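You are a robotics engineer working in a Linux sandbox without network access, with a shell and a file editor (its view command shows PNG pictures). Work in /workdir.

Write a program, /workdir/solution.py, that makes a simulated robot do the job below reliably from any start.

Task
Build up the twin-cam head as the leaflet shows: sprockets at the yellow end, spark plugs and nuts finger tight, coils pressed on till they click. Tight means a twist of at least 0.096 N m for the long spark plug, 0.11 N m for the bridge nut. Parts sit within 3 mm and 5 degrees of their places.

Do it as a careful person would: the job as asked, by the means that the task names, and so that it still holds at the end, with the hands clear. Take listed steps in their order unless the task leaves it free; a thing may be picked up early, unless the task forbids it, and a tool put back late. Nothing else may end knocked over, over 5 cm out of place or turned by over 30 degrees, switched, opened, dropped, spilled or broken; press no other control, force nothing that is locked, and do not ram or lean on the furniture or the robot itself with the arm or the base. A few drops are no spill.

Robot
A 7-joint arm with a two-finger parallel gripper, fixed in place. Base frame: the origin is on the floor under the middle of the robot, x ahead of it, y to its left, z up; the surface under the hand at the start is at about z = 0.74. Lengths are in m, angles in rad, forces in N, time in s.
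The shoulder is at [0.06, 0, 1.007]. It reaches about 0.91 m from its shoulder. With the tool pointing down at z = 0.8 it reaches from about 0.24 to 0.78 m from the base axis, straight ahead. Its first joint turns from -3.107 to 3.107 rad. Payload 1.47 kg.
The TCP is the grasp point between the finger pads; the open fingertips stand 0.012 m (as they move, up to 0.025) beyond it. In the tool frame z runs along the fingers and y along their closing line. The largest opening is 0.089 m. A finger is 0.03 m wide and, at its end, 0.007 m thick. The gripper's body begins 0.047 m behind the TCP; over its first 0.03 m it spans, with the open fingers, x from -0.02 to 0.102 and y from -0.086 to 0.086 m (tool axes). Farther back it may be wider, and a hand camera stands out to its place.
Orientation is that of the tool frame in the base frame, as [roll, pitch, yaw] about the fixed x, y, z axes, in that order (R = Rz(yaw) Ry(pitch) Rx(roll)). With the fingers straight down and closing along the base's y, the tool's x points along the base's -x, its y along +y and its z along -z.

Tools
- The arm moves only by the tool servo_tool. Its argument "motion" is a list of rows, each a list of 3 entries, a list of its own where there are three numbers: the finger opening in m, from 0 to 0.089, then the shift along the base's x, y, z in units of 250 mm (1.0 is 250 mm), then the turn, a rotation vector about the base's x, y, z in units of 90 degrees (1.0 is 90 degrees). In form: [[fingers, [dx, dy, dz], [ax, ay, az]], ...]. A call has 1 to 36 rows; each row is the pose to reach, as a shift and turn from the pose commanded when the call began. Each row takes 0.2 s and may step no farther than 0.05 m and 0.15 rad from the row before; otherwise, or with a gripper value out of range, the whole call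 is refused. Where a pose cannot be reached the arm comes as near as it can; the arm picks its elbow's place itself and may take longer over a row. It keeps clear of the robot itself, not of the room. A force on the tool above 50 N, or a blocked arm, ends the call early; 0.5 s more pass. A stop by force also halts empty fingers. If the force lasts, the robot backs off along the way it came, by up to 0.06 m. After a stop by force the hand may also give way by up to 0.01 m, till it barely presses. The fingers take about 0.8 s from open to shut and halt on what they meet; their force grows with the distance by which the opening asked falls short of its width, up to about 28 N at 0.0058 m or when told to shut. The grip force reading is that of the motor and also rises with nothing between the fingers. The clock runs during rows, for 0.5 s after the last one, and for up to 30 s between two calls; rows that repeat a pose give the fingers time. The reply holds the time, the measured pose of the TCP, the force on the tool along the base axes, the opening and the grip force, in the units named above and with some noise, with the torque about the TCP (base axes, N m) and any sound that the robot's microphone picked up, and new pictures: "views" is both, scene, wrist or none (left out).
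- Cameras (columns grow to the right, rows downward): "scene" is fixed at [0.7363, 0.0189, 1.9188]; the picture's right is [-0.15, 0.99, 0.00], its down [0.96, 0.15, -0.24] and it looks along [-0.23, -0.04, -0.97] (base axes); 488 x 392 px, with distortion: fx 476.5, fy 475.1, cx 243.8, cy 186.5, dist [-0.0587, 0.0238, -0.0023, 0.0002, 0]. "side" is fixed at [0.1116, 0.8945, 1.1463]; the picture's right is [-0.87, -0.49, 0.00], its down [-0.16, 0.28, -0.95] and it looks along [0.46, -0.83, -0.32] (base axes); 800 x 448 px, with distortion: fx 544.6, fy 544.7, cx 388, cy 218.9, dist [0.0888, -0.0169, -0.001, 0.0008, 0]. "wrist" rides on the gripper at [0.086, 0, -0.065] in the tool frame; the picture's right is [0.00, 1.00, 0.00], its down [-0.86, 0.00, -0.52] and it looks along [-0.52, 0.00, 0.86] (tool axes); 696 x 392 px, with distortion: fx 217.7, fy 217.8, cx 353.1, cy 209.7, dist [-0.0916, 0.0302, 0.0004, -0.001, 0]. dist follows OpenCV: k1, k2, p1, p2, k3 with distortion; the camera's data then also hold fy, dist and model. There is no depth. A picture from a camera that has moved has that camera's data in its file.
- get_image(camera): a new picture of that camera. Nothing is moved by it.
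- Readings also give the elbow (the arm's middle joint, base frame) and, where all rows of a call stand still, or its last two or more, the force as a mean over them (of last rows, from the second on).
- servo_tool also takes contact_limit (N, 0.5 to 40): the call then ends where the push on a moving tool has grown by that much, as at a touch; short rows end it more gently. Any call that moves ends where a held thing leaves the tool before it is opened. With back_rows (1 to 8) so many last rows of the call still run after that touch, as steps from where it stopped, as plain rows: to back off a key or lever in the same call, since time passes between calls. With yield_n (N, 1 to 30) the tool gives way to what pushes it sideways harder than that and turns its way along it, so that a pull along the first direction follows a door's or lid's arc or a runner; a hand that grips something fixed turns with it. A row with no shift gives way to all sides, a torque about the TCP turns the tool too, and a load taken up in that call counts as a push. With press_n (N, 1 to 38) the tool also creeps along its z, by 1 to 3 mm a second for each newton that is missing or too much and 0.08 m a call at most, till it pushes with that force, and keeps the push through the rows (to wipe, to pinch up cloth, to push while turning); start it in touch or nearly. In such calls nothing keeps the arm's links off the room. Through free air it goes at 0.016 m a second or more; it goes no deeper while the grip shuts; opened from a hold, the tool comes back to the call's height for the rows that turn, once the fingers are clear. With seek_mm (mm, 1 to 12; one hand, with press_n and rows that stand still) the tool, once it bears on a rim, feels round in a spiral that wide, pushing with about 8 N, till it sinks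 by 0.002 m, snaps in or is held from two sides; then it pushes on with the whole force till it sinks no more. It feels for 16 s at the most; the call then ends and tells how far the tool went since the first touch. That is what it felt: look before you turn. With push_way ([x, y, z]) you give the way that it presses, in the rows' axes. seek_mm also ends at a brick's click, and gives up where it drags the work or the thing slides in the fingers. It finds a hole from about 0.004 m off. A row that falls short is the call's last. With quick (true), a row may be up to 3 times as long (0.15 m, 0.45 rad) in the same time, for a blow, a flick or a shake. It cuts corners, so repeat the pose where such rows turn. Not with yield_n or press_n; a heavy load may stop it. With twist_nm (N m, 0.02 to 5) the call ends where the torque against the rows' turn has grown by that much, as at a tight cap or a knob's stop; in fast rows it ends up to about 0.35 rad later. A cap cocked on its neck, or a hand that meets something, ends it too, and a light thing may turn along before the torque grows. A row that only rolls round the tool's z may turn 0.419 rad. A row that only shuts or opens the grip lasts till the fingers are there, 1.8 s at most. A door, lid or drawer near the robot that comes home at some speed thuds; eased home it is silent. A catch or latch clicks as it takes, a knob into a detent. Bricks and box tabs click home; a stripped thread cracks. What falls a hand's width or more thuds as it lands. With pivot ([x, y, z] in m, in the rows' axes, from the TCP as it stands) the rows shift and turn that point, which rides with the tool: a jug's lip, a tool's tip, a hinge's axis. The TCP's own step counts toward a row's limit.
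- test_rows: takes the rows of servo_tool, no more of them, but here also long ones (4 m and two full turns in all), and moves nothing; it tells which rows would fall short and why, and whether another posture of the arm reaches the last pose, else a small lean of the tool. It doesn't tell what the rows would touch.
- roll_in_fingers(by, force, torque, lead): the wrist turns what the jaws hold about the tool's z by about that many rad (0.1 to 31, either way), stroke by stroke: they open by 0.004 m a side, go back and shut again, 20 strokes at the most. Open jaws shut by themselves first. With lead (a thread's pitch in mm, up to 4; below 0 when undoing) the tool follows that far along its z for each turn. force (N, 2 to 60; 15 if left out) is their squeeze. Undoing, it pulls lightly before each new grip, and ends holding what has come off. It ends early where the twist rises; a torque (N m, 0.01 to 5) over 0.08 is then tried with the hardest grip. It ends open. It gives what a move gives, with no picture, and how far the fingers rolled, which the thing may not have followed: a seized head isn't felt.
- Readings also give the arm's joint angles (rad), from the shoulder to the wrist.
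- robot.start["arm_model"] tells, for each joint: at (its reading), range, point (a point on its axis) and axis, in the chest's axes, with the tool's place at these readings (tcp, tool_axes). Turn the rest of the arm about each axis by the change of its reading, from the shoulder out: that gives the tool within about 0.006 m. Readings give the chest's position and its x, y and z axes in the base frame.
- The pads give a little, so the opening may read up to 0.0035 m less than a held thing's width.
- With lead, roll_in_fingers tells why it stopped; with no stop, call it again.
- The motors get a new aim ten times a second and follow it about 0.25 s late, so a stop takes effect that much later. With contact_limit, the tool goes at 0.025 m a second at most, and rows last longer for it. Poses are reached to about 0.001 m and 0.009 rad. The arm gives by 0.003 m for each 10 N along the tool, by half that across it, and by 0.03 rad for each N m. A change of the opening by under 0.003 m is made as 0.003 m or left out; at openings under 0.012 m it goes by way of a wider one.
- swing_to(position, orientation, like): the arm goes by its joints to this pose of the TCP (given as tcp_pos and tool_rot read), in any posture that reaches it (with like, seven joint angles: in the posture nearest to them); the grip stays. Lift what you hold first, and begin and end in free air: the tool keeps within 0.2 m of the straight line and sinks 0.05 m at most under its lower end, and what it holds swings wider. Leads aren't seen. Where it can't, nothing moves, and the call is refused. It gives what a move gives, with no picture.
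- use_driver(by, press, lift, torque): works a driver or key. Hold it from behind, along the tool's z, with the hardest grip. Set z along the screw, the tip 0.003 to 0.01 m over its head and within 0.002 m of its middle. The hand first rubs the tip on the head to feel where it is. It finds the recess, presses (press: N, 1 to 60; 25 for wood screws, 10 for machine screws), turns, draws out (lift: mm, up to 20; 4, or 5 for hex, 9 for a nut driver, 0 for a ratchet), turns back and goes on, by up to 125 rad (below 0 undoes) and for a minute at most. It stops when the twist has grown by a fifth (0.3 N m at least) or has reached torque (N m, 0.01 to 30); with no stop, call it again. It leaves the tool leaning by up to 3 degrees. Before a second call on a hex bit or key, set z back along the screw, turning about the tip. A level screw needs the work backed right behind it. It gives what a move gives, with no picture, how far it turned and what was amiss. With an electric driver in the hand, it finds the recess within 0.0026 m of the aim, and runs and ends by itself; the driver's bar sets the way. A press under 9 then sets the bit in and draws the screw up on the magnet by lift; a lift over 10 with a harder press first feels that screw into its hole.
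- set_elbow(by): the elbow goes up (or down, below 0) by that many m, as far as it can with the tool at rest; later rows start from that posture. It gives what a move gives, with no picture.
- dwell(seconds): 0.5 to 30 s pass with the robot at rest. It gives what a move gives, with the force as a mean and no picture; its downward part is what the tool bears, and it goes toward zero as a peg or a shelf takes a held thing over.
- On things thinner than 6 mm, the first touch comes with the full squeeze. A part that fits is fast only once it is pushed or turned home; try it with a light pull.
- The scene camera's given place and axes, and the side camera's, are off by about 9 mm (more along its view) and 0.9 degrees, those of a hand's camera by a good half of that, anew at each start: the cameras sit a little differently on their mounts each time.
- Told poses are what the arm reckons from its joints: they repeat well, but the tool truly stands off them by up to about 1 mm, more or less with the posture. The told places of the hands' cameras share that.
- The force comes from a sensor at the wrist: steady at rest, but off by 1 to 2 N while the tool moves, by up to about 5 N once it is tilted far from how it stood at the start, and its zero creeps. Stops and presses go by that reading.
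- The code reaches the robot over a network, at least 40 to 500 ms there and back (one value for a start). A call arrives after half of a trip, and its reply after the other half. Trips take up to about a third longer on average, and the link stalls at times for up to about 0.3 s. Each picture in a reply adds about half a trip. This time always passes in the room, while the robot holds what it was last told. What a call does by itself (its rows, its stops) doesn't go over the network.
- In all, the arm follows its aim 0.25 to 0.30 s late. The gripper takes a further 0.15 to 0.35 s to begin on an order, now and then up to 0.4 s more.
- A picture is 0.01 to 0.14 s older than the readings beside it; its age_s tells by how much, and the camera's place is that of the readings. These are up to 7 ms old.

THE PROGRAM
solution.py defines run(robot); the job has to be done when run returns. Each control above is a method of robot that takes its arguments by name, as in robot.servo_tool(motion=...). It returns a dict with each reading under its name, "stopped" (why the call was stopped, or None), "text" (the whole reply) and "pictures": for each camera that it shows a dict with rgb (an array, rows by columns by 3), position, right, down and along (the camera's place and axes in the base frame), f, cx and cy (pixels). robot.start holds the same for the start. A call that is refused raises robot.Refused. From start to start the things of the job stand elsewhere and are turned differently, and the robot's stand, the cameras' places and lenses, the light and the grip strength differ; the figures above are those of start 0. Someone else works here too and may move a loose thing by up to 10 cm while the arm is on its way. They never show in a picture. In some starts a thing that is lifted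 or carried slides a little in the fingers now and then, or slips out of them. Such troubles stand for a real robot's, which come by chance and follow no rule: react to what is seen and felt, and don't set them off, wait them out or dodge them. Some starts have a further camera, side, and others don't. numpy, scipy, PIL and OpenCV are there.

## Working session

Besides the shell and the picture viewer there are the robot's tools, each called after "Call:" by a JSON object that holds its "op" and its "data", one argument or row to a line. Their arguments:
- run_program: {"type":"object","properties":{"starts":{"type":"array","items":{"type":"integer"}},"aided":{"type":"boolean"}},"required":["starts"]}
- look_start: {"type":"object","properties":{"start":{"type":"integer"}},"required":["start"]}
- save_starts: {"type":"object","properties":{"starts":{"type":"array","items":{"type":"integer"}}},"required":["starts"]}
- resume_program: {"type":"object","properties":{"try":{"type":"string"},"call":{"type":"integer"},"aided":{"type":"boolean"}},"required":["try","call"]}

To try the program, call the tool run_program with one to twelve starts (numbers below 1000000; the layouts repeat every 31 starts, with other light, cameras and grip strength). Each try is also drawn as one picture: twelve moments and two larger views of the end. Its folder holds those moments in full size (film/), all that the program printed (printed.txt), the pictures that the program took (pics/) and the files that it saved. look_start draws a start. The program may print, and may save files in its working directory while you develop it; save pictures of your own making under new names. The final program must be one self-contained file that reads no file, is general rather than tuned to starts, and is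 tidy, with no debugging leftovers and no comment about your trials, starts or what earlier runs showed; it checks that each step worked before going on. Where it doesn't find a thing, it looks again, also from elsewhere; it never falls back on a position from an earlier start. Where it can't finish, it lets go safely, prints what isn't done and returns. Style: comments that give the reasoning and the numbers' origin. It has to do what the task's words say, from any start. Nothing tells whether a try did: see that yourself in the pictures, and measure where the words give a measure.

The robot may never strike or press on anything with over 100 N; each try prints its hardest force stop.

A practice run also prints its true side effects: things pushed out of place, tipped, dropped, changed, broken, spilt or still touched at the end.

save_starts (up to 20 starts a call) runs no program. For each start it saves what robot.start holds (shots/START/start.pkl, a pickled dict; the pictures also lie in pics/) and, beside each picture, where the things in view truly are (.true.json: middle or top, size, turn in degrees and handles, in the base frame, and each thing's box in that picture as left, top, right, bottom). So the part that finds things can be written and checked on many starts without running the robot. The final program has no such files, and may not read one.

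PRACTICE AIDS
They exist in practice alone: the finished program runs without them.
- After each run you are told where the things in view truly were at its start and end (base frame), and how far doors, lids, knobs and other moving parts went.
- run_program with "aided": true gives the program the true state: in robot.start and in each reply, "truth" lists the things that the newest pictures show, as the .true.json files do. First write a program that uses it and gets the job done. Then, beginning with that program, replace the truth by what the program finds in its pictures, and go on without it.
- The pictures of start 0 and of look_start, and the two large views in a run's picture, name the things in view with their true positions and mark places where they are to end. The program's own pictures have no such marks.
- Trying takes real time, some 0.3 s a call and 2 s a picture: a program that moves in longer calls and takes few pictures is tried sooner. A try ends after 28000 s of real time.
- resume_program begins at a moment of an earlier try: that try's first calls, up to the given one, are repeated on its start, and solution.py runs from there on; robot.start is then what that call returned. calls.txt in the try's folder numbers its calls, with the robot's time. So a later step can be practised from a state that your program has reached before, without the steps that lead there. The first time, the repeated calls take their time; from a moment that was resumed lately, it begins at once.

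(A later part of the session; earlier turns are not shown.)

```bash
cd /workdir && ls && wc -l src/*.py && cat build.sh && cat src/a_geometry.py src/b_models.py
```

```text
__pycache__
ba0.py
ba1.py
build.sh
core.py
data.py
dev.py
ef.py
kin0.py
lib0.py
lib1.py
m5.py
pics
runs
shots
solution.py
src
start0
t1.py
t2.py
tr.py
v
v004.npy
viz.py
x004.npy
  155 src/a_geometry.py
  182 src/b_models.py
  263 src/c_vision.py
  153 src/d_arm.py
  185 src/e_bench.py
  377 src/f_job.py
 1315 total
#!/bin/sh
cd /workdir && cat src/[a-z]_*.py > core.py
"""Builds up the twin-cam head in the leaflet's order: plugs, tappets, camshafts, bridges, nuts, coils.

All seeing is done with the wrist camera. Every thing has a small model: a colour pattern that finds it
in pictures laid flat onto the table, edges that fix its pose, and solids that the hand has to keep clear
of. Sizes were measured in close pictures and are written in mm; poses are 4 x 4 matrices in m.
"""
import heapq
from dataclasses import dataclass, field
from functools import lru_cache
from itertools import product

import cv2
import numpy as np
from scipy import fft
from scipy.optimize import least_squares
from scipy.spatial.transform import Rotation

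MM = 0.001
DEG = np.pi / 180
X, Y, Z = np.eye(3)
inv = np.linalg.inv
norm = np.linalg.norm


class Trouble(Exception):
    """A step did not work out."""


# ---------------------------------------------------------------- frames and solids

def pose(position=(0, 0, 0), rotation=(0, 0, 0)):
    T = np.eye(4)
    T[:3, :3] = Rotation.from_rotvec(rotation).as_matrix()
    T[:3, 3] = position
    return T


def shift(x=0.0, y=0.0, z=0.0):
    return pose((x * MM, y * MM, z * MM))


def raised(T, mm):
    return shift(z=mm) @ T


def turn(axis, angle):
    return pose(rotation=axis * angle)


def nudged(T, step):
    """T moved by six numbers in its own frame: a shift and a rotation vector."""
    return T @ pose(step[:3], step[3:])


def apply(T, points):
    return points @ T[:3, :3].T + T[:3, 3]


def spin(A, B):
    """The rotation vector, in base axes, that takes A's orientation to B's."""
    return Rotation.from_matrix(B[:3, :3] @ A[:3, :3].T).as_rotvec()


def between(A, B, share):
    T = pose(rotation=spin(A, B) * share) @ A
    T[:3, 3] = A[:3, 3] + share * (B[:3, 3] - A[:3, 3])
    return T


def heading(T):
    return np.arctan2(T[1, 0], T[0, 0])


def apart(A, B):
    return norm(A[:3, 3] - B[:3, 3])


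def wrapped(angle):
    return (angle + np.pi) % (2 * np.pi) - np.pi


def unit(v):
    return v / (norm(v, axis=-1, keepdims=True) + 1e-12)


# A solid is (pose, half sizes, whether it is a cylinder about its own z).

def box(x, y, z):
    spans = np.sort(np.array([x, y, z], float)) * MM
    return pose(spans.mean(1)), (spans[:, 1] - spans[:, 0]) / 2, False


def post(radius, z, x=0, y=0):
    return shift(x, y, np.mean(z)), np.array([radius, radius, abs(z[1] - z[0]) / 2]) * MM, True


def shaft(radius, x):
    return placed(turn(Y, np.pi / 2), [post(radius, x)])[0]


def placed(T, solids):
    return [(T @ S, half, is_round) for S, half, is_round in solids]


def distance(points, solids, horizon=0.03):
    """Signed distance from each point to the nearest solid, exact up to the horizon."""
    nearest = np.full(len(points), horizon)
    low, high = points.min(0) - horizon, points.max(0) + horizon
    for S, half, is_round in solids:
        extent = np.abs(S[:3, :3]) @ half
        if np.any(S[:3, 3] + extent < low) or np.any(S[:3, 3] - extent > high):
            continue
        q = np.abs((points - S[:3, 3]) @ S[:3, :3])
        d = np.c_[np.hypot(q[:, 0], q[:, 1]), q[:, 2]] - half[1:] if is_round else q - half
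        nearest = np.minimum(nearest, norm(np.maximum(d, 0), axis=1) + np.minimum(d.max(1), 0))
    return nearest


def skin(solids, step):
    """Points all over the solids' faces, about a step apart."""
    points = []
    for S, half, is_round in solids:
        grid = np.stack(np.meshgrid(*[np.linspace(-1, 1, int(2 * h / step) + 2) for h in half]), -1).reshape(-1, 3)
        grid = grid[np.abs(grid).max(1) > 0.999]
        if is_round:
            grid[:, :2] = unit(grid[:, :2]) * np.abs(grid[:, :2]).max(1, keepdims=True)
        points.append(apply(S, grid * half))
    return np.vstack(points)


# ---------------------------------------------------------------- the hand

TIP = 25.0                 # mm from the TCP to the fingertips at openings up to 30 mm
OPEN = 0.089
DOWN = turn(X, np.pi)      # fingers down, camera toward the base's +x


def tip_length(gap):
    """The fingers ride on 55 mm links, so their tips draw back from 25 to 12 mm as they open."""
    return np.sqrt(55 ** 2 - (gap / MM / 2 - 9) ** 2) - 30


@lru_cache(maxsize=None)
def hand_points(gap_mm):
    """Points on the fingers, linkage and body, and on the bulk behind them, in the tool frame."""
    tip, inner = tip_length(gap_mm * MM), gap_mm / 2
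    fingers, links = [], []
    for s in (-1, 1):
        fingers += [box((-15, 15), (s * inner, s * (inner + 8)), (tip - 4, tip)),
                    box((-15, 15), (s * inner, s * (inner + 11.5)), (tip - 42, tip - 5))]
        links += [box((-15, 15), (s * (inner + 2), s * (inner + 24)), (tip - 56, tip - 38)),
                  box((-15, 15), (s * (inner + 5), s * (inner + 48)), (tip - 75, tip - 52))]
    palm = [box((-20, 37), (-52, 52), (-90, -47))]
    bulk = [box((60, 105), (-48, 48), (-90, -47)), box((-58, 105), (-62, 62), (-150, -90)), post(58, (-300, -150))]
    return np.vstack([skin(fingers, 0.004), skin(links + palm, 0.007)]), skin(bulk, 0.014)


# ---------------------------------------------------------------- models of the things

COLOURS = ("light", "blue", "green", "wood", "brass", "red", "grey", "dark")


def edge(points, tangents, normals, colour, rising, radius=0.0):
    """Rows of point, tangent, normal, limb radius, colour and whether that rises (1) or falls (-1) along the normal."""
    rows = np.zeros((len(points), 12))
    rows[:, :3], rows[:, 3:6], rows[:, 6:9] = points * MM, tangents, normals
    rows[:, 9:] = radius * MM, COLOURS.index(colour), rising
    return rows


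def ring(centre, radius, colour, rising, count=24):
    t = np.arange(count) * 2 * np.pi / count
    out = np.c_[np.cos(t), np.sin(t), 0 * t]
    return edge(centre + radius * out, np.cross(Z, out), out, colour, rising)


def hoop(centre, axis, radius, toward, colour, rising, angles):
    """Points round a cylinder, where one material follows another along its axis."""
    t = np.array(angles)[:, None] * DEG
    out = np.cos(t) * toward + np.sin(t) * np.cross(axis, toward)
    return edge(centre + radius * out, np.cross(axis, out), axis, colour, rising)


def line(a, b, normal, colour, rising, count):
    return edge(np.linspace(a, b, count), unit(np.subtract(b, a)), normal, colour, rising)


def limbs(a, b, radius, colour, rising, count):
    """The two outlines of a cylinder; where they lie on it depends on the view."""
    return np.vstack([edge(np.linspace(a, b, count), unit(np.subtract(b, a)), 0, colour, rising, r)
                      for r in (radius, -radius)])


def patch(x, y):
    axes = [np.linspace(*span, int(abs(span[1] - span[0]) / 1.5) + 2) for span in (x, y)]
    return np.stack(np.meshgrid(*axes), -1).reshape(-1, 2) * MM


def disc(outer, inner=0, x=0, y=0):
    points = patch((-outer, outer), (-outer, outer))
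    r = norm(points, axis=1) / MM
    return points[(r >= inner) & (r <= outer)] + (x * MM, y * MM)


def border(x, y, start=3, width=6):
    """A band round a rectangle."""
    points = patch(np.add(x, (-start - width, start + width)), np.add(y, (-start - width, start + width)))
    outside = np.abs(points / MM - (np.mean(x), np.mean(y))) - (np.ptp(x) / 2, np.ptp(y) / 2)
    return points[outside.max(1) >= start]


@dataclass(eq=False)
class Kind:
    """pattern: (colour, mm over the table, weight, patches) as seen from above; a good match scores near 1.
    rest: the origin's usual height over the table. turns: yaws (degrees) that look different from each other.
    loose: how far the pose may be from such a match, as x, y, z (mm) and roll, pitch, yaw (degrees)."""
    name: str
    solids: list
    pattern: list
    rest: float = 0
    turns: int = 360
    edges: np.ndarray = None
    loose: tuple = (5, 5, 0.4, 0, 0, 0)
    least: float = 0.45
    count: int = 1
    stance: np.ndarray = field(default_factory=pose)


def both(*values):
    return [s * v for v in values for s in (-1, 1)]


# The head's frame lies in the middle of its deck: x toward the yellow end, y toward the exhaust side.
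DECK = 80
BORES = list(product(both(22, 58), both(45)))
WELLS = [(x, 0) for x in both(40)]
STUDS = list(product(both(92), both(68.5)))
DRAINS = list(product(both(73.5), both(19)))
HEAD = Kind(
    "head", rest=DECK, turns=180, loose=(5, 5, 0.4, 0, 0, 3), least=0.5,
    solids=[box((-103, 103), (-83, 83), (-DECK, 0)), shaft(17, (-124, -100))]
    + [box((s * 83, s * 101), (-80, 80), (0, 27)) for s in (-1, 1)]
    + [box((-101, 101), (s * 73, s * 81), (0, 3)) for s in (-1, 1)]
    + [post(4, (27, 60), *at) for at in STUDS] + [post(14, (0, 4), *at) for at in WELLS],
    pattern=[("grey", DECK, 0.6, [patch((-98, 98), (-76, 76))]),
             ("grey", DECK, -0.3, [border((-103, 103), (-83, 83), 8)]),
             ("light", DECK, 0.8, [disc(20, 16, *at) for at in BORES] + [disc(13, 9, *at) for at in WELLS]),
             ("light", DECK, -0.8, [disc(13.5, 9, *at) for at in BORES] + [disc(6, 0, *at) for at in WELLS] * 4)],
    edges=np.vstack([ring((*at, 0), 14.4, "light", 1) for at in BORES]
                    + [ring((*at, 0), 4.5, "light", 1, 12) for at in DRAINS]
                    + [ring((*at, 4), 7.15, "light", 1, 16) for at in WELLS]))
HEAD.solids[1] = placed(shift(z=-40), HEAD.solids[1:2])[0]

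TAPPET = Kind(
    "tappet", rest=13, turns=0, count=8, solids=[post(14, (-13, 13))],
    pattern=[("grey", 26, 1.1, [disc(12)]), ("grey", 26, -1.6, [disc(22, 17)])],
    edges=np.vstack([ring((0, 0, 13), 13.9, "grey", -1, 32), ring((0, 0, 13), 11.7, "light", 1, 32)]))

NUT_HEIGHT = 11.5
NUT = Kind(
    "nut", turns=0, count=4, least=0.3, solids=[post(9, (0, 1.6)), post(7.2, (1.6, NUT_HEIGHT))],
    pattern=[("brass", 6, 1.2, [disc(7)]), ("brass", 6, -2.0, [disc(19, 13)])],
    edges=np.vstack([ring((0, 0, NUT_HEIGHT), 4, "light", 1), ring((0, 0, 1), 9, "brass", -1)]))

PLUG = Kind(
    "spark plug", rest=48, turns=0, count=2, least=0.3, loose=(5, 5, 0.4, 0.7, 0.7, 0),
    solids=[post(7, (-41, -24)), post(9.4, (-24, -3)), post(5.5, (-3, 33)), post(3, (33, 41))],
    pattern=[(colour, h, weight, [points]) for h in (50, 62, 74) for colour, weight, points in
             (("grey", 0.3, disc(4)), ("grey", -0.35, disc(18, 12)), ("blue", 0.15, disc(4)), ("blue", -0.15, disc(18, 12)))],
    edges=np.vstack([limbs((0, 0, 1), (0, 0, 31), 5.5, "blue", -1, 16), limbs((0, 0, 35), (0, 0, 40), 3, "blue", 0, 4),
                     ring((0, 0, 41), 3, "blue", 0, 12)]))

BRIDGE = Kind(
    "bridge", rest=11, turns=180, count=2, loose=(5, 5, 0.4, 0, 0, 3),
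    solids=[box((-80, 80), (-9, 9), (-11, 11)), box((-50, 50), (-3, 3), (11, 14))],
    pattern=[("grey", 22, 0.9, [patch((-78, 78), (-6, 6))]), ("grey", 22, -0.8, [patch((-80, 80), (s * 14, s * 19)) for s in (-1, 1)]),
             ("grey", 22, -0.2, [patch((s * 84, s * 90), (-7, 7)) for s in (-1, 1)]),
             ("light", 22, 0.25, [patch((s * 52, s * 61), (-5, 5)) for s in (-1, 1)]),
             ("light", 22, -0.25, [disc(3, 0, x) for x in both(68.5)])],
    edges=np.vstack([ring((x, 0, 11), 4.5, "light", 1) for x in both(68.5)]
                    + [line((-76, 9 * s, 11), (76, 9 * s, 11), s * Y, "grey", -1, 20) for s in (-1, 1)]
                    + [line((80 * s, -6, 11), (80 * s, 6, 11), s * X, "grey", -1, 5) for s in (-1, 1)]))

# A camshaft's frame lies between the middle lobes, x toward the sprocket, the lobes' noses level.
LOBES = both(22, 58)
NECKS = [(-78, -67), (-49, -31), (-13, 13), (31, 49), (67, 76)]


def camshaft(name, has_phaser):
    solids = [shaft(9.2, (-105, 112)), shaft(12, (-105, -80)), shaft(16, (78, 106)), shaft(35.5, (112, 118)),
              shaft(27, (118, 135)) if has_phaser else shaft(6, (118, 124)), shaft(6, (118, 141 if has_phaser else 124))]
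    solids += [shaft(15, (x - 7, x + 7)) for x in LOBES]
    solids += [box((x - 7, x + 7), (0, 22 * np.sign(x)), (-9, 9)) for x in LOBES]
    pattern = [("grey", 42, 0.55, [patch((-100, 105), (-6, 6))]), ("grey", 38, -0.5, [patch((-100, 75), (s * 24, s * 29)) for s in (-1, 1)]),
               ("light", 50, 0.45, [patch((x - 5, x + 5), (-7, 7)) for x in LOBES + both(92)]),
               ("light", 46, -0.45, [patch((a + 2, b - 2), (-6, 6)) for a, b in NECKS]),
               ("dark", 42, 0.3, [patch((112, 118), (-30, 30))]),
               ("brass", 50, 0.15 if has_phaser else -0.3, [patch((122, 134), (-20, 20))])]
    edges = [limbs((a, 0, 0), (b, 0, 0), 9.2, "light", 1, (b - a) // 3) for a, b in NECKS]
    edges += [hoop((x + 6.8 * s, 0, 0), s * X, 14.8, Z, "light", -1, range(-24, 25, 12)) for x in LOBES for s in (-1, 1)]
    return Kind(name, solids, pattern, rest=36, edges=np.vstack(edges), loose=(5, 5, 10, 0, 6, 3))


INLET, EXHAUST = camshaft("inlet camshaft", True), camshaft("exhaust camshaft", False)

# A coil's frame lies at its middle, z toward its head, x toward the connector.
ROUND = range(0, 360, 15)
COIL = Kind(
    "coil", rest=16, count=2, loose=(8, 6, 6, 3, 10, 0), stance=turn(Y, np.pi / 2) @ turn(Z, np.pi),
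    solids=[post(10.75, (-47, -2)), post(11.2, (-2, 25)), box((-16, 16), (-13, 13), (25, 47)),
            box((-13, 13), (-16, 16), (25, 47)), box((16, 28), (-10, 10), (30, 44))],
    pattern=[("red", 16, 0.75, [patch((-44, -5), (-7, 7))]), ("red", 16, -0.6, [border((-47, -2), (-11, 11))]),
             ("grey", 18, 0.3, [patch((1, 44), (-8, 8))]), ("wood", 18, -0.2, [patch((1, 44), (-8, 8))])],
    edges=np.vstack([limbs((0, 0, -45), (0, 0, -5), 10.75, "red", -1, 16), limbs((0, 0, 1), (0, 0, 22), 11.2, "light", 1, 7),
                     hoop((0, 0, -2), Z, 11, X, "red", -1, ROUND), hoop((0, 0, -47), -Z, 10.5, X, "red", -1, ROUND)]))
STANDING_COIL = Kind(
    "coil", rest=59, turns=0, count=2, loose=(5, 5, 5, 2, 2, 0), solids=COIL.solids, edges=COIL.edges, least=0.5,
    pattern=[("grey", 104, 0.5, [disc(13)]), ("grey", 104, -0.4, [disc(36, 29)]), ("red", 24, 1.0, [disc(9)]),
             ("red", 24, -1.0, [disc(40, 30)])])

# What merely stands in the way.
TRAY = Kind("tray", [box((-121, 121), (-61, 61), (0, 16))], turns=180,
            pattern=[("wood", 14, 1, [patch((-118, 118), (-58, 58))]), ("wood", 14, -0.8, [border((-120, 120), (-60, 60))])])
CRADLE = Kind("cradle", [box((-105, 105), (-85, 85), (0, 10))] + [box((s * 83, s * 102), (-72, 72), (0, 43)) for s in (-1, 1)],
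              turns=180, least=0.35,
              pattern=[("green", 10, -1, [patch((-102, 102), (-82, 82))]), ("wood", 10, -0.8, [border((-105, 105), (-85, 85))]),
                       ("wood", 10, 0.6, [patch((-102, 102), (-82, 82))]),
                       ("wood", 43, 0.4, [patch((s * 85, s * 100), (-68, 68)) for s in (-1, 1)])])
RACK = Kind("rack", [box((-126, 0), (-29, 29), (0, 24)), box((0, 126), (-29, 29), (0, 12))] + [post(5, (12, 42), x) for x in (31, 95)],
            pattern=[("wood", 24, 0.5, [patch((-124, -2), (-26, 26))]), ("wood", 12, 0.5, [patch((2, 124), (-26, 26))]),
                     ("wood", 18, -0.8, [border((-126, 126), (-29, 29), 5)]),
                     ("grey", 50, 0.1, [disc(5, 0, x) for x in (-96, -36)])])
# An A3 sheet on a stand that leans back by 25 degrees; its frame lies in the middle of its lower edge, x behind it.
LEAFLET = Kind("leaflet", placed(turn(Y, 25 * DEG), [box((-3, 6), (-213, 213), (0, 305))]) + [box((0, 190), (-213, 213), (0, 8))],
               pattern=[("grey", h, weight / 3, [patch(np.add(x, 0.466 * h), y) for y in ys]) for h in (10, 60, 120)
                        for weight, x, ys in ((1, (2, 8), [(-205, 205)]), (-0.6, (0, 8), [(-235, -215), (215, 235)]))]
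               + [("grey", 4, -0.6, [patch((-14, -4), (-205, 205))])])
```

```bash
cd /workdir && cat src/c_vision.py
```

```text
# ---------------------------------------------------------------- pictures

def ramp(value, low, high):
    return np.clip((value - low) / (high - low), 0, 1)


class View:
    """A wrist picture, split into colour maps, with the pose of the tool that took it."""

    def __init__(self, picture, tool, gap, eye):
        self.tool, self.gap, self.eye = tool, gap, eye
        self.rgb = picture["rgb"]
        self.size = np.array(self.rgb.shape[1::-1])
        self.told = pose(picture["position"])
        self.told[:3, :3] = Rotation.from_matrix(np.transpose([picture[k] for k in ("right", "down", "along")])).as_matrix()
        self.focal = np.array([picture["f"], picture.get("fy", picture["f"])])
        self.centre = np.array([picture["cx"], picture["cy"]])
        self.dist = picture.get("dist", [0] * 5)
        self.maps = eye.colour_maps(self.rgb)

    @property
    def camera(self):
        return nudged(self.told, self.eye.error)

    def project(self, points, camera=None):
        camera = self.camera if camera is None else camera
        q = (points - camera[:3, 3]) @ camera[:3, :3]
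        depth = np.maximum(q[..., 2], 1e-3)
        x, y = np.clip(q[..., 0] / depth, -4, 4), np.clip(q[..., 1] / depth, -4, 4)
        k1, k2, p1, p2, k3 = self.dist
        r2 = x * x + y * y
        gain = 1 + r2 * (k1 + r2 * (k2 + r2 * k3))
        bent = [x * gain + 2 * p1 * x * y + p2 * (r2 + 2 * x * x), y * gain + p1 * (r2 + 2 * y * y) + 2 * p2 * x * y]
        return np.stack(bent, -1) * self.focal + self.centre

    def colour(self, name, uv, how=cv2.INTER_LINEAR):
        return sample(self.maps[COLOURS.index(name)].astype(np.float32), uv, how)

    def unhidden(self, carried=None):
        """1 where neither the hand nor what it carries is in the way."""
        points = hand_points(round(self.gap / MM))[0]
        points = apply(self.tool, points if carried is None else np.vstack([points, carried]))
        depth = apply(inv(self.camera), points)[:, 2]
        radii = self.focal[0] * self.eye.doubt / np.maximum(depth, 0.02)
        mask = np.zeros(self.size[::-1], np.uint8)
        mask[3:-3, 3:-3] = 1
        for (u, v), radius in zip(self.project(points)[depth > 0.02], radii[depth > 0.02]):
            cv2.circle(mask, (int(u), int(v)), int(radius), 0, -1)
        return mask


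def sample(image, uv, how=cv2.INTER_LINEAR):
    uv = np.asarray(uv, np.float32)
    return cv2.remap(image, uv[..., 0], uv[..., 1], how)


class Eye:
    """What is learnt about the wrist camera: how it sits on its mount, and its colour cast."""

    def __init__(self):
        self.error = np.zeros(6)
        self.doubt = 0.012          # m by which the fingers' outline is widened; smaller once calibrated
        self.mat = np.array([84.0, 110.0, 105.0])

    def colour_maps(self, rgb):
        """Materials are told apart by log ratios to the green mat's colour, which cancels exposure and cast."""
        sharp = rgb.astype(np.float32) + 5
        soft = cv2.GaussianBlur(sharp, (0, 0), 0.7)
        r, g, b = np.moveaxis(soft[::3, ::3], -1, 0)
        on_mat = (r < 0.86 * g) & (b > 0.8 * g) & (b < 1.08 * g) & (g > 50)
        if on_mat.mean() > 0.05:
            self.mat = np.median(soft[::3, ::3][on_mat], axis=0)
        r, g, b = np.moveaxis(np.log(soft / self.mat.astype(np.float32)), -1, 0)
        redness, yellowness = r - g - 0.25, g - b + 0.085      # both are 0 on bare metal
        green, warm = ramp(-redness, 0.04, 0.2), ramp(yellowness, 0.08, 0.2)
        red, brass = ramp(redness - 0.4 * yellowness, 0.18, 0.5), ramp(yellowness, 0.38, 0.6)
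        grey = (1 - green) * (1 - warm) * (1 - red)
        light, blue = (sharp[..., k] / np.float32(2 * self.mat[k]) for k in (1, 2))
        return np.stack([light, blue, green * (1 - brass), warm * (1 - green) * (1 - brass) * (1 - red), brass * (1 - red),
                         red, grey, ramp(-g, 0.2, 0.7) * (1 - green)]).astype(np.float16)


class Plan:
    """Pictures laid flat onto level planes and averaged: only what lies at a plane's height stays sharp."""
    CELL = 0.002

    def __init__(self, views, table, low, high):
        self.views, self.table, self.low = views, table, np.array(low, float)
        self.shape = tuple(fft.next_fast_len(int(n), True) for n in (np.array(high) - low) / self.CELL)
        self.grid = self.low + np.moveaxis(np.indices(self.shape), 0, -1) * self.CELL
        self.masks = [view.unhidden() for view in views]
        self.layers = {}

    def layer(self, colour, height):
        if (colour, height) not in self.layers:
            coarse = self.grid[::4, ::4]
            points = np.dstack([coarse, np.full(coarse.shape[:2], self.table + height * MM)])
            cells = np.moveaxis(np.indices(self.shape)[::-1], 0, -1) / 4
            total, weights = np.zeros(self.shape, np.float32), np.full(self.shape, 1e-4, np.float32)
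            for view, mask in zip(self.views, self.masks):
                rays = view.camera[:3, 3] - points
                # Steep views count most: in them tall things hide least.
                steep = np.maximum(rays[..., 2] / norm(rays, axis=-1), 0) ** 6
                fine = sample(np.dstack([view.project(points), steep]).astype(np.float32), cells)
                weight = fine[..., 2] * sample(mask, fine[..., :2], cv2.INTER_NEAREST)
                total += weight * view.colour(colour, fine[..., :2])
                weights += weight
            self.layers[colour, height] = total / weights
        return self.layers[colour, height]

    def score(self, kind, places, lift):
        """The pattern's score at places given as rows of x, y, yaw."""
        total = 0
        for colour, height, weight, patches in kind.pattern:
            points = np.vstack(patches)
            points = points[::1 + len(points) // 500] @ (1, 1j)
            at = (places[:, :1] + 1j * places[:, 1:2] + np.exp(1j * places[:, 2:]) * points - self.low @ (1, 1j)) / self.CELL
            total = total + weight * sample(self.layer(colour, height + lift), np.dstack([at.imag, at.real])).mean(1)
        return total

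    def match(self, kind, allowed=True, lift=0, most=None):
        """The best separate matches of a kind's pattern, as (score, pose)."""
        step = 8 * DEG
        best, best_yaw = np.full(self.shape, -9.0), np.zeros(self.shape)
        spectra = {(c, h): fft.rfft2(self.layer(c, h + lift)) for c, h, _, _ in kind.pattern}
        for yaw in np.arange(0, max(kind.turns, 1) * DEG, step):
            kernels = {key: np.zeros(self.shape, np.float32) for key in spectra}
            for colour, height, weight, patches in kind.pattern:
                at = -np.exp(1j * yaw) * (np.vstack(patches) @ (1, 1j)) / self.CELL
                cells = tuple(np.rint(v).astype(int) % n for v, n in zip((at.real, at.imag), self.shape))
                np.add.at(kernels[colour, height], cells, weight / len(at))
            score = fft.irfft2(sum(spectra[key] * fft.rfft2(kernels[key]) for key in spectra), self.shape)
            best_yaw[score > best] = yaw
            best = np.maximum(best, score)
        best = np.where(allowed, best, -9)
        found = []
        for _ in range(most or kind.count + 3):
            cell = np.unravel_index(best.argmax(), self.shape)
            if best[cell] < 0.6 * kind.least:
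                break
            place = np.r_[self.grid[cell], best_yaw[cell]]
            for scale in (1, 0.5, 0.25):
                places = place + scale * np.array(list(product(*[range(-2, 3)] * 3))) * (
                    self.CELL, self.CELL, step / 4 if kind.turns else 0)
                scores = self.score(kind, places, lift)
                place = places[scores.argmax()]
            T = pose((*place[:2], self.table + (kind.rest + lift) * MM), Z * place[2]) @ kind.stance
            best[self.under(placed(T, kind.solids), 0.006)] = -9
            best[norm(self.grid - self.grid[cell], axis=-1) < 0.012] = -9
            if scores.max() >= kind.least:
                found.append((scores.max(), T))
        return sorted(found, key=lambda match: -match[0])

    def under(self, solids, margin):
        """The cells beneath the solids."""
        covered = np.zeros(self.shape, np.uint8)
        for solid in solids:
            cells = (skin([solid], np.max(solid[1]) / 2)[:, :2] - self.low) / self.CELL
            cv2.fillConvexPoly(covered, cv2.convexHull(np.rint(cells[:, ::-1]).astype(np.int32)), 1)
        return cv2.distanceTransform(1 - covered, cv2.DIST_L2, 3) <= margin / self.CELL


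def outline(kind, T, viewpoint):
    """The kind's edge points in its own frame, with limbs where they lie as seen from the viewpoint."""
    points, tangents, normals, radius = np.split(kind.edges[:, :10].copy(), (3, 6, 9), axis=1)
    to_camera = apply(inv(T), viewpoint) - points
    to_camera -= tangents * np.sum(to_camera * tangents, 1, keepdims=True)
    sine = np.abs(radius) / norm(to_camera, axis=1, keepdims=True)
    side = np.sign(radius) * np.cross(tangents, unit(to_camera))
    rim = side * np.sqrt(1 - np.minimum(sine, 1) ** 2) + unit(to_camera) * sine
    return points + np.abs(radius) * rim, tangents, np.where(radius != 0, rim, normals)


def in_sight(view, mask, points, solids):
    """Which points are in the picture, with neither the mask nor a solid before them."""
    rays = points[:, None] + unit(view.camera[:3, 3] - points)[:, None] * np.r_[2:10:2, 10:90:5][:, None] * MM
    free = distance(rays.reshape(-1, 3), solids, 0.001).reshape(len(points), -1).min(1) > -0.0006
    return free & (sample(mask, view.project(points)[None], cv2.INTER_NEAREST)[0] > 0)


def find_edges(view, mask, kind, T, solids, reach):
    """Looks across each visible model edge, up to reach pixels, for the picture's edge.

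    Returns the model points that found one, where they found it, the direction looked along, and how many looked."""
    own, tangents, normals = outline(kind, T, view.camera[:3, 3])
    points = apply(T, own)
    uv = view.project(points)
    across = unit(view.project(apply(T, own + 1e-4 * tangents)) - uv)[:, ::-1] * (1, -1)
    lean = np.sum(across * (view.project(apply(T, own + 1e-4 * normals)) - uv), 1)
    across *= np.sign(lean)[:, None]
    seen = in_sight(view, mask, points, solids)
    offsets = np.arange(-reach - 1, reach + 1.01, 0.25)
    scans = uv[:, None] + offsets[:, None] * across[:, None]
    profiles = np.zeros(scans.shape[:2])
    for colour in np.unique(kind.edges[:, 10]).astype(int):
        rows = kind.edges[:, 10] == colour
        profiles[rows] = view.colour(COLOURS[colour], scans[rows], cv2.INTER_CUBIC)
    slope, rising = profiles[:, 6:] - profiles[:, :-6], kind.edges[:, 11:]
    slope = np.where(rising == 0, np.abs(slope), slope * rising)
    left, middle, right, offsets = slope[:, :-2], slope[:, 1:-1], slope[:, 2:], offsets[4:-4]
    strength = np.where((middle >= left) & (middle >= right), middle, 0)
    best = np.arange(len(own)), np.argmax(strength * np.exp(-(offsets / reach) ** 2), 1)
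    offset = offsets[best[1]] + 0.125 * (left - right)[best] / ((left + right - 2 * middle)[best] - 1e-9)
    found = seen & (strength[best] > 0.03)
    return own[found], (uv + offset[:, None] * across)[found], across[found], seen.sum()


def fit(kind, T, views, loose=None, axes=None, obstacles=(), carried=None, start=6.0, calibrate=False):
    """Moves T, within what is loose, till the model's edges lie on the pictures' edges.

    Returns the pose and the share of the visible edge that matches to a pixel. loose counts along T's own axes
    or the given ones; start is how far (mm) the edges may be off at first. With calibrate, the camera's place
    on its mount is fitted too."""
    axes = T if axes is None else axes
    spread = np.array(kind.loose if loose is None else loose) * np.repeat([MM, DEG], 3)
    spread = np.r_[spread, np.repeat([0.008, 0.02], 3) * calibrate]
    free, eye = spread > 0, views[0].eye
    first_error, masks = eye.error.copy(), [view.unhidden(carried) for view in views]

    def unpack(x):
        step = np.zeros(12)
        step[free] = x * spread[free]
        return nudged(axes, step[:6]) @ inv(axes) @ T, first_error + step[6:]

    def misses(x):
        moved, error = unpack(x)
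        return np.concatenate([np.sum((view.project(apply(moved, own), nudged(view.told, error)) - uv) * across, 1)
                               for view, (own, uv, across, _) in zip(views, finds)])

    x = np.zeros(free.sum())
    for share in (1, 0.6, 0.35, 0.2, 0):
        now, eye.error = unpack(x)
        solids = placed(now, kind.solids) + list(obstacles)
        reaches = [np.clip(share * start * MM * view.focal[0] / apart(view.camera, now), 1.5, 14) for view in views]
        finds = [find_edges(view, mask, kind, now, solids, reach) for view, mask, reach in zip(views, masks, reaches)]
        # Neighbouring edge points err alike, so the pull toward the first guess weighs as much as several of them.
        x = least_squares(lambda x: np.r_[misses(x), np.repeat(x, 9) / 3], x, loss="cauchy", f_scale=max(reaches) / 3,
                          ftol=1e-4, xtol=1e-4).x
    now, eye.error = unpack(x)
    return now, np.sum(np.abs(misses(x)) < 1) / max(sum(find[3] for find in finds), 12)


def turned_to_connector(T, views):
    """A coil's pose, turned about its axis so that the grey connector and the black sides of its head match best."""
    connector = skin([box((19, 27), (-8, 8), (31, 43))], 0.004)
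    side = skin([box((16, 16), (-10, 10), (31, 43))], 0.004)
    sides = np.vstack([apply(turn(Z, k * np.pi / 2), side) for k in (1, 2, 3)])
    masks = [view.unhidden() for view in views]

    def score(T):
        total = 0
        for view, mask in zip(views, masks):
            for points, solids, sign in ((connector, COIL.solids[:-1], -1), (sides, COIL.solids, 1)):
                points = apply(T, points)
                uv = view.project(points)[None]
                black = ramp(-view.colour("light", uv), -0.42, -0.27)
                fits = view.colour("grey", uv) * (1 - black) if sign < 0 else black
                total += np.mean((fits - 0.5) * in_sight(view, mask, points, placed(T, solids)))
        return total

    return max((T @ turn(Z, angle * DEG) for angle in range(0, 360, 10)), key=score)
```

```bash
cd /workdir && cat src/d_arm.py src/e_bench.py
```

```text
# ---------------------------------------------------------------- the arm

SHOULDER = np.array([0.06, 0.0, 1.007])
UPPER_ARM, FOREARM = 0.298, 0.351
CAMERA = pose((0.0865, 0, -0.065), Y * -31.1 * DEG) @ turn(Z, np.pi / 2)      # in the tool frame


def outward(T):
    return unit((T[:3, 3] - SHOULDER) * (1, 1, 0))


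def bearing(T):
    return np.arctan2(T[1, 3] - SHOULDER[1], T[0, 3] - SHOULDER[0])


def twist(T):
    """About the last joint's angle: 0 with the camera on the side away from the robot."""
    ahead = unit(np.cross(T[:3, 2], np.cross(Z, outward(T))))
    return np.arctan2(-T[:3, 1] @ ahead, T[:3, 0] @ ahead)


def wrist(T):
    """From the shoulder to the wrist joint, which lies 0.247 m behind the TCP and 0.076 m beside its axis."""
    return T[:3, 3] - SHOULDER - 0.247 * T[:3, 2] + 0.076 * unit(np.cross(np.cross(Z, outward(T)), T[:3, 2]))


def overreach(T):
    """1 if the pose is too far out, -1 if the elbow would fold back toward the post behind the robot, else 0."""
    span = wrist(T)
    if norm(span) > UPPER_ARM + FOREARM - 0.011:
        return 1
    return -int(span @ outward(T) < 0.1 + 0.5 * max(span[2], 0))


def posture(T):
    """Joint angles with the elbow straight above the line from shoulder to wrist (law of cosines)."""
    span, out = wrist(T), outward(T)
    length, slope = norm(span), np.arctan2(span @ out, span[2])
    at_shoulder, at_wrist = (np.arccos(np.clip((a * a + length ** 2 - b * b) / (2 * a * length), -1, 1))
                             for a, b in ((UPPER_ARM, FOREARM), (FOREARM, UPPER_ARM)))
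    second, fourth = slope - at_shoulder - 0.177, at_shoulder + at_wrist + 0.4      # both links are cranked
    sixth = np.arctan2(T[:3, 2] @ out, T[2, 2]) % (2 * np.pi) - second - fourth
    return [float(q) for q in (np.arctan2(span[1], span[0]), second, 0, fourth, 0, sixth, twist(T))]


def in_reach(T):
    """The last joint ends at 175 degrees, and a sideways lean uses up some of that."""
    sideways = np.arcsin(abs(T[:3, 2] @ np.cross(Z, outward(T))))
    return overreach(T) == 0 and abs(twist(T)) + sideways < 152 * DEG


def climb(T, height):
    """Waypoints straight up from T to a height, drawn in or out no more than the reach asks."""
    path = [T]
    while path[-1][2, 3] < height - 1e-6:
        T = raised(T, min(40, (height - T[2, 3]) / MM))
        for _ in range(30):
            if not overreach(T):
                break
            T = pose(-0.01 * overreach(T) * outward(T)) @ T
        path.append(T)
    return path


def arc(A, B):
    """Waypoints from A to B much as the joints take it: round the base, and never across the last joint's end."""
    def about_base(angle):
        return pose(SHOULDER) @ turn(Z, angle) @ pose(-SHOULDER)

    ends = [about_base(-bearing(T)) @ T @ turn(Z, -twist(T)) for T in (A, B)]
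    count = int(max(apart(A, B) / 0.035, abs(twist(B) - twist(A)) / 0.25, norm(spin(*ends)) / 0.12)) + 1
    return [about_base(bearing(A) + s * (bearing(B) - bearing(A))) @ between(*ends, s)
            @ turn(Z, twist(A) + s * (twist(B) - twist(A))) for s in np.arange(1, count + 1) / count]


class Arm:
    """The robot's controls, with poses as matrices. Rows are steps from the measured pose, which takes out sag."""

    def __init__(self, robot):
        self.robot, self.eye = robot, Eye()
        self.opening = OPEN         # as asked for
        self.holding = False
        self.note(robot.start)

    def note(self, reply):
        self.reply, self.gap = reply, reply["finger_gap"]
        self.tool = pose(reply["tcp_pos"], Rotation.from_euler("xyz", reply["tool_rot"]).as_rotvec())
        if self.holding and self.gap < 0.004:
            self.holding = False
            raise Trouble("it slipped out of the fingers")
        return reply["stopped"]

    def send(self, poses, origin, **options):
        rows = [[float(self.opening), ((T[:3, 3] - origin[:3, 3]) / 0.25).tolist(), (spin(origin, T) / (np.pi / 2)).tolist()]
                for T in poses]
        return self.note(self.robot.servo_tool(motion=rows, **options))

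    def stay(self, rows=1, **options):
        return self.send([self.tool] * rows, self.tool, **options)

    def rows_along(self, waypoints, speed):
        poses = [self.tool]
        for target in waypoints:
            start = poses[-1]
            count = int(max(apart(start, target) / (0.2 * speed), norm(spin(start, target)) / 0.13)) + 1
            poses += [between(start, target, i / count) for i in range(1, count + 1)]
        return poses

    def move(self, *waypoints, speed=0.2):
        """Goes through free air; anything that ends it early is trouble."""
        poses = self.rows_along(waypoints, speed) + [waypoints[-1]]
        for i in range(0, len(poses) - 1, 20):
            stopped = self.send(poses[i + 1:i + 21], poses[i])
            if stopped or "out of reach" in self.reply["text"]:
                raise Trouble(stopped or "the arm fell short")

    def settle(self, target):
        """Goes to the pose and takes out what the arm misses it by."""
        for _ in range(3):
            self.move(target, speed=0.08)
            if apart(self.tool, target) < 0.0003 and norm(spin(self.tool, target)) < 0.004:
                break

    def feel(self, target, force=5):
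        """Creeps toward the pose; tells whether it touched something on the way."""
        poses = self.rows_along([target], 0.025)
        return bool(self.send(poses[:0:-(1 + len(poses) // 36)][::-1], self.tool, contact_limit=force))

    def swing(self, target):
        """Goes by the joints, into the upright elbow posture: a long run of rows lets the elbow wander."""
        try:
            stopped = self.note(self.robot.swing_to(position=target[:3, 3].tolist(), like=posture(target),
                                                    orientation=Rotation.from_matrix(target[:3, :3]).as_euler("xyz").tolist()))
        except self.robot.Refused:
            return self.move(*arc(self.tool, target))
        if stopped:
            raise Trouble(stopped)

    def open(self, opening):
        self.holding = False
        if abs(opening - self.opening) > 1e-6:
            self.opening = opening
            self.stay()

    def shut(self):
        self.open(0.0)
        self.holding = self.gap > 0.004

    def look(self):
        self.stay(views="wrist")
        return View(self.reply["pictures"]["wrist"], self.tool, self.gap, self.eye)


# ---------------------------------------------------------------- the bench: what lies where, and how to get there

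@dataclass(eq=False)
class Thing:
    kind: Kind
    pose: np.ndarray

    @property
    def solids(self):
        return placed(self.pose, self.kind.solids)


def aimed(point, direction, range_, roll):
    """The tool pose whose camera looks at the point from the given direction."""
    camera = pose(point + range_ * direction)
    right = unit(np.cross(outward(camera), direction))
    camera[:3, :3] = np.c_[right, np.cross(-direction, right), -direction]
    return camera @ turn(Z, roll) @ inv(CAMERA)


class Bench:
    def __init__(self, arm):
        self.arm = arm
        self.table = 0.74           # as told, till the head's deck has been measured
        self.head = None
        self.mounted = []           # things on the head, with poses in the head's frame
        self.things = []            # all others
        self.carried = None         # points on the thing in the hand, in the tool frame
        self.plan = self.mat = None

    def obstacles(self, but=None):
        solids = [solid for thing in self.things if thing is not but for solid in thing.solids]
        if self.head:
            solids += self.head.solids + placed(self.head.pose, [s for thing in self.mounted if thing is not but for s in thing.solids])
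        return solids

    def is_clear(self, path, margin):
        points = np.vstack([*hand_points(round(self.arm.gap / MM))] + ([] if self.carried is None else [self.carried]))[::3]
        solids = self.obstacles() + [box((0, 2000), (-2000, 2000), (0, self.table / MM))]
        return all(distance(apply(T, points), solids, margin).min() >= margin for T in path)

    def travel(self, target):
        """Goes the direct way where that is short and clear, else up, across by the joints, and down."""
        arm = self.arm
        direct = arc(arm.tool, target)
        if apart(arm.tool, target) < 0.22 and not any(map(overreach, direct)) and self.is_clear(direct, 0.012):
            return arm.move(*direct)
        # At 0.29 m over the table all but the leaflet is passed; go higher till that is too.
        for height in self.table + np.arange(0.29, 0.46, 0.04):
            up, down = climb(arm.tool, height), climb(target, height)[::-1]
            if self.is_clear(arc(up[-1], down[0]), 0.03):
                break
        if len(up) > 1:
            arm.move(*up[1:])
        arm.swing(down[0])
        if len(down) > 1:
            arm.move(*down[1:], speed=0.15)

    def look_at(self, point, wanted=Z, range_=0.19):
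        """A picture of the point, from as near the wanted direction as there is reach, room and a free line of sight."""
        self.arm.open(OPEN)
        directions = [Z] + [np.array([np.sin(t) * np.cos(a), np.sin(t) * np.sin(a), np.cos(t)])
                            for t in np.array([14, 28, 42]) * DEG for a in np.arange(12) * 30 * DEG]
        options = sorted(product(directions, (1, 1.25, 1.5, 1.9), (0, 1, -1)),
                         key=lambda o: norm(o[0] - unit(wanted)) + 0.7 * o[1] + 0.1 * abs(o[2]))
        for direction, farther, roll in options:
            T = aimed(point, direction, range_ * farther, roll)
            sight = point + direction * np.arange(0.045, range_, 0.01)[:, None]
            if in_reach(T) and distance(sight, self.obstacles()).min() > 0.006 and self.is_clear([T], 0.025):
                self.travel(T)
                return self.arm.look()
        raise Trouble("there is no place to look from")

    def sweep(self, offset=0):
        """Pictures of the whole table, from two arcs round the robot; the hand stays above the leaflet's top."""
        self.arm.open(OPEN)
        side = 1 if self.arm.tool[1, 3] > 0 else -1
        views = []
        for radius, lean, bearings in ((0.58, 0, (56, 28, 0, -28, -56)), (0.48, 14, (-60, -30, 0, 30, 60))):
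            for angle in (side * np.array(bearings) + offset) * DEG:
                out = np.array([np.cos(angle), np.sin(angle), 0])
                camera = (SHOULDER + radius * out) * (1, 1, 0) + (self.table + 0.41) * Z
                self.travel(aimed(camera, unit(Z + np.tan(lean * DEG) * out), 0, 0))
                views.append(self.arm.look())
        return views

    def lay_out(self, views):
        """The plan of the table, and the mat in it: the convex hull of the largest green area."""
        self.plan = Plan(views, self.table, (0.05, -0.9), (1.15, 0.9))
        green = cv2.morphologyEx((self.plan.layer("green", 0) > 0.6).astype(np.uint8), cv2.MORPH_OPEN, np.ones((5, 5), np.uint8))
        outlines = cv2.findContours(green, cv2.RETR_EXTERNAL, cv2.CHAIN_APPROX_SIMPLE)[0]
        if not outlines:
            raise Trouble("the table is not in sight")
        self.mat = cv2.fillConvexPoly(0 * green, cv2.convexHull(max(outlines, key=cv2.contourArea)), 1) > 0

    def find_head(self, views):
        """The head's pose from the one picture that shows it best: that does not need the pictures to agree."""
        matches = [match for view in views
                   for match in Plan([view], self.table, view.camera[:2, 3] - 0.3, view.camera[:2, 3] + 0.3).match(HEAD, most=1)]
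        if not matches:
            raise Trouble("the head is not in sight")
        return max(matches, key=lambda match: match[0])[1]

    def calibrate(self, far_views):
        """Learns how the camera sits by turning the hand over the head, whose bores make a fine target."""
        arm, T = self.arm, self.find_head(far_views)
        self.head = Thing(HEAD, T)
        views = []
        for angle in np.array([135, 45, -45, -135]) * DEG:
            self.travel(pose(T[:3, 3] + 0.13 * Z, Z * (bearing(T) + angle)) @ DOWN)
            views.append(arm.look())
        # The mount is off by up to a centimetre, too much for edges: first make each picture's own match agree.
        bores = np.c_[BORES, np.zeros(8)] * MM
        seen = [(view, view.project(apply(found @ turn(Z, np.pi * (found[:3, 0] @ T[:3, 0] < 0)), bores))) for view in views
                for _, found in Plan([view], self.table, T[:2, 3] - 0.16, T[:2, 3] + 0.16).match(HEAD, most=1)]

        def moved(x):
            return nudged(T, np.r_[x[6:8], 0, 0, 0, x[8]])

        x = least_squares(lambda x: np.concatenate([x / np.repeat([0.004, 0.008, 0.03], 3)] + [
            (view.project(apply(moved(x), bores), nudged(view.told, x[:6])) - uv).ravel() / 3 for view, uv in seen]),
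            np.zeros(9), loss="soft_l1", x_scale=0.01).x
        arm.eye.error = x[:6]
        T, _ = fit(HEAD, moved(x), views, start=5, calibrate=True)
        # With upright fingers a high camera looks just like a low deck; pictures with a leaning hand tell them apart.
        for roll in (-1.6, 0, 1.6):
            self.travel(aimed(T[:3, 3], Z, 0.22, roll))
            views.append(arm.look())
        views += [view for view in far_views if norm((view.camera[:3, 3] - T[:3, 3])[:2]) < 0.3]
        arm.eye.doubt = 0.004
        T, share = fit(HEAD, T, views, loose=(5, 5, 10, 0, 0, 3), start=4, calibrate=True)
        self.table = T[2, 3] - DECK * MM
        if share < 0.5:
            raise Trouble("the camera could not be calibrated")
        self.head.pose = self.yellow_end_first(T, far_views)

    def yellow_end_first(self, T, views):
        """The head's pattern is the same both ways round; the yellow patch on one corner's sides decides."""
        faces = [(np.array([(103, y, z) for y in range(-78, -60, 4) for z in range(-40, -14, 4)]) * MM, X),
                 (np.array([(x, -83, z) for x in range(80, 100, 4) for z in range(-40, -14, 4)]) * MM, -Y)]

        def yellow(T):
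            return max([0] + [view.colour("brass", view.project(apply(T, points))[None]).mean()
                              for view in views for points, normal in faces
                              if unit(apply(inv(T), view.camera[:3, 3]) - points[0]) @ normal > 0.2])

        ends = [T, T @ turn(Z, np.pi)]
        for end in ends + [None]:
            first, second = sorted(ends, key=yellow, reverse=True)
            if yellow(first) > yellow(second) + 0.3:
                return first
            if end is not None:
                views = views + [self.look_at(apply(end, np.array([0.11, -0.09, -0.02])), end[:3, :3] @ (1, -1, 1.5), 0.25)]
        raise Trouble("the yellow end is not in sight")

    def left(self, kind):
        return kind.count - sum(thing.kind.name == kind.name for thing in self.mounted)

    def take_stock(self, views):
        """Finds every loose thing in the pictures, large ones first, so that their details are not taken for small ones."""
        self.lay_out(views)
        plan, self.things = self.plan, []
        free = self.mat & ~plan.under(self.head.solids, 0.004)
        for kind in (LEAFLET, TRAY, CRADLE, RACK):
            taken = plan.under([solid for thing in self.things for solid in thing.solids], 0)
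            self.things += [Thing(kind, T) for _, T in plan.match(kind, free & ~taken)[:1]]
        free &= ~plan.under([s for thing in self.things if thing.kind is LEAFLET for s in thing.solids], 0)
        for kinds in ((INLET,), (EXHAUST,), (BRIDGE,), (COIL, STANDING_COIL), (PLUG,), (TAPPET,), (NUT,)):
            matches = []
            for kind in kinds if self.left(kinds[0]) else ():
                for score, T in plan.match(kind, free):
                    nearest = sorted(views, key=lambda view: apart(view.camera, T))[:4]
                    T, share = fit(kind, T, nearest, obstacles=self.obstacles())
                    if kind.name == "coil":
                        T, score = turned_to_connector(T, nearest), score + share
                    matches.append((score, Thing(kind, T)))
            chosen = []
            for _, thing in sorted(matches, key=lambda match: -match[0]):
                core = skin(thing.solids[:1], 0.01)
                if len(chosen) < self.left(thing.kind) and all(distance(core, other.solids).min() > -0.003 for other in chosen):
                    chosen.append(thing)
                    free &= ~plan.under(thing.solids, 0.004)
            self.things += chosen
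```

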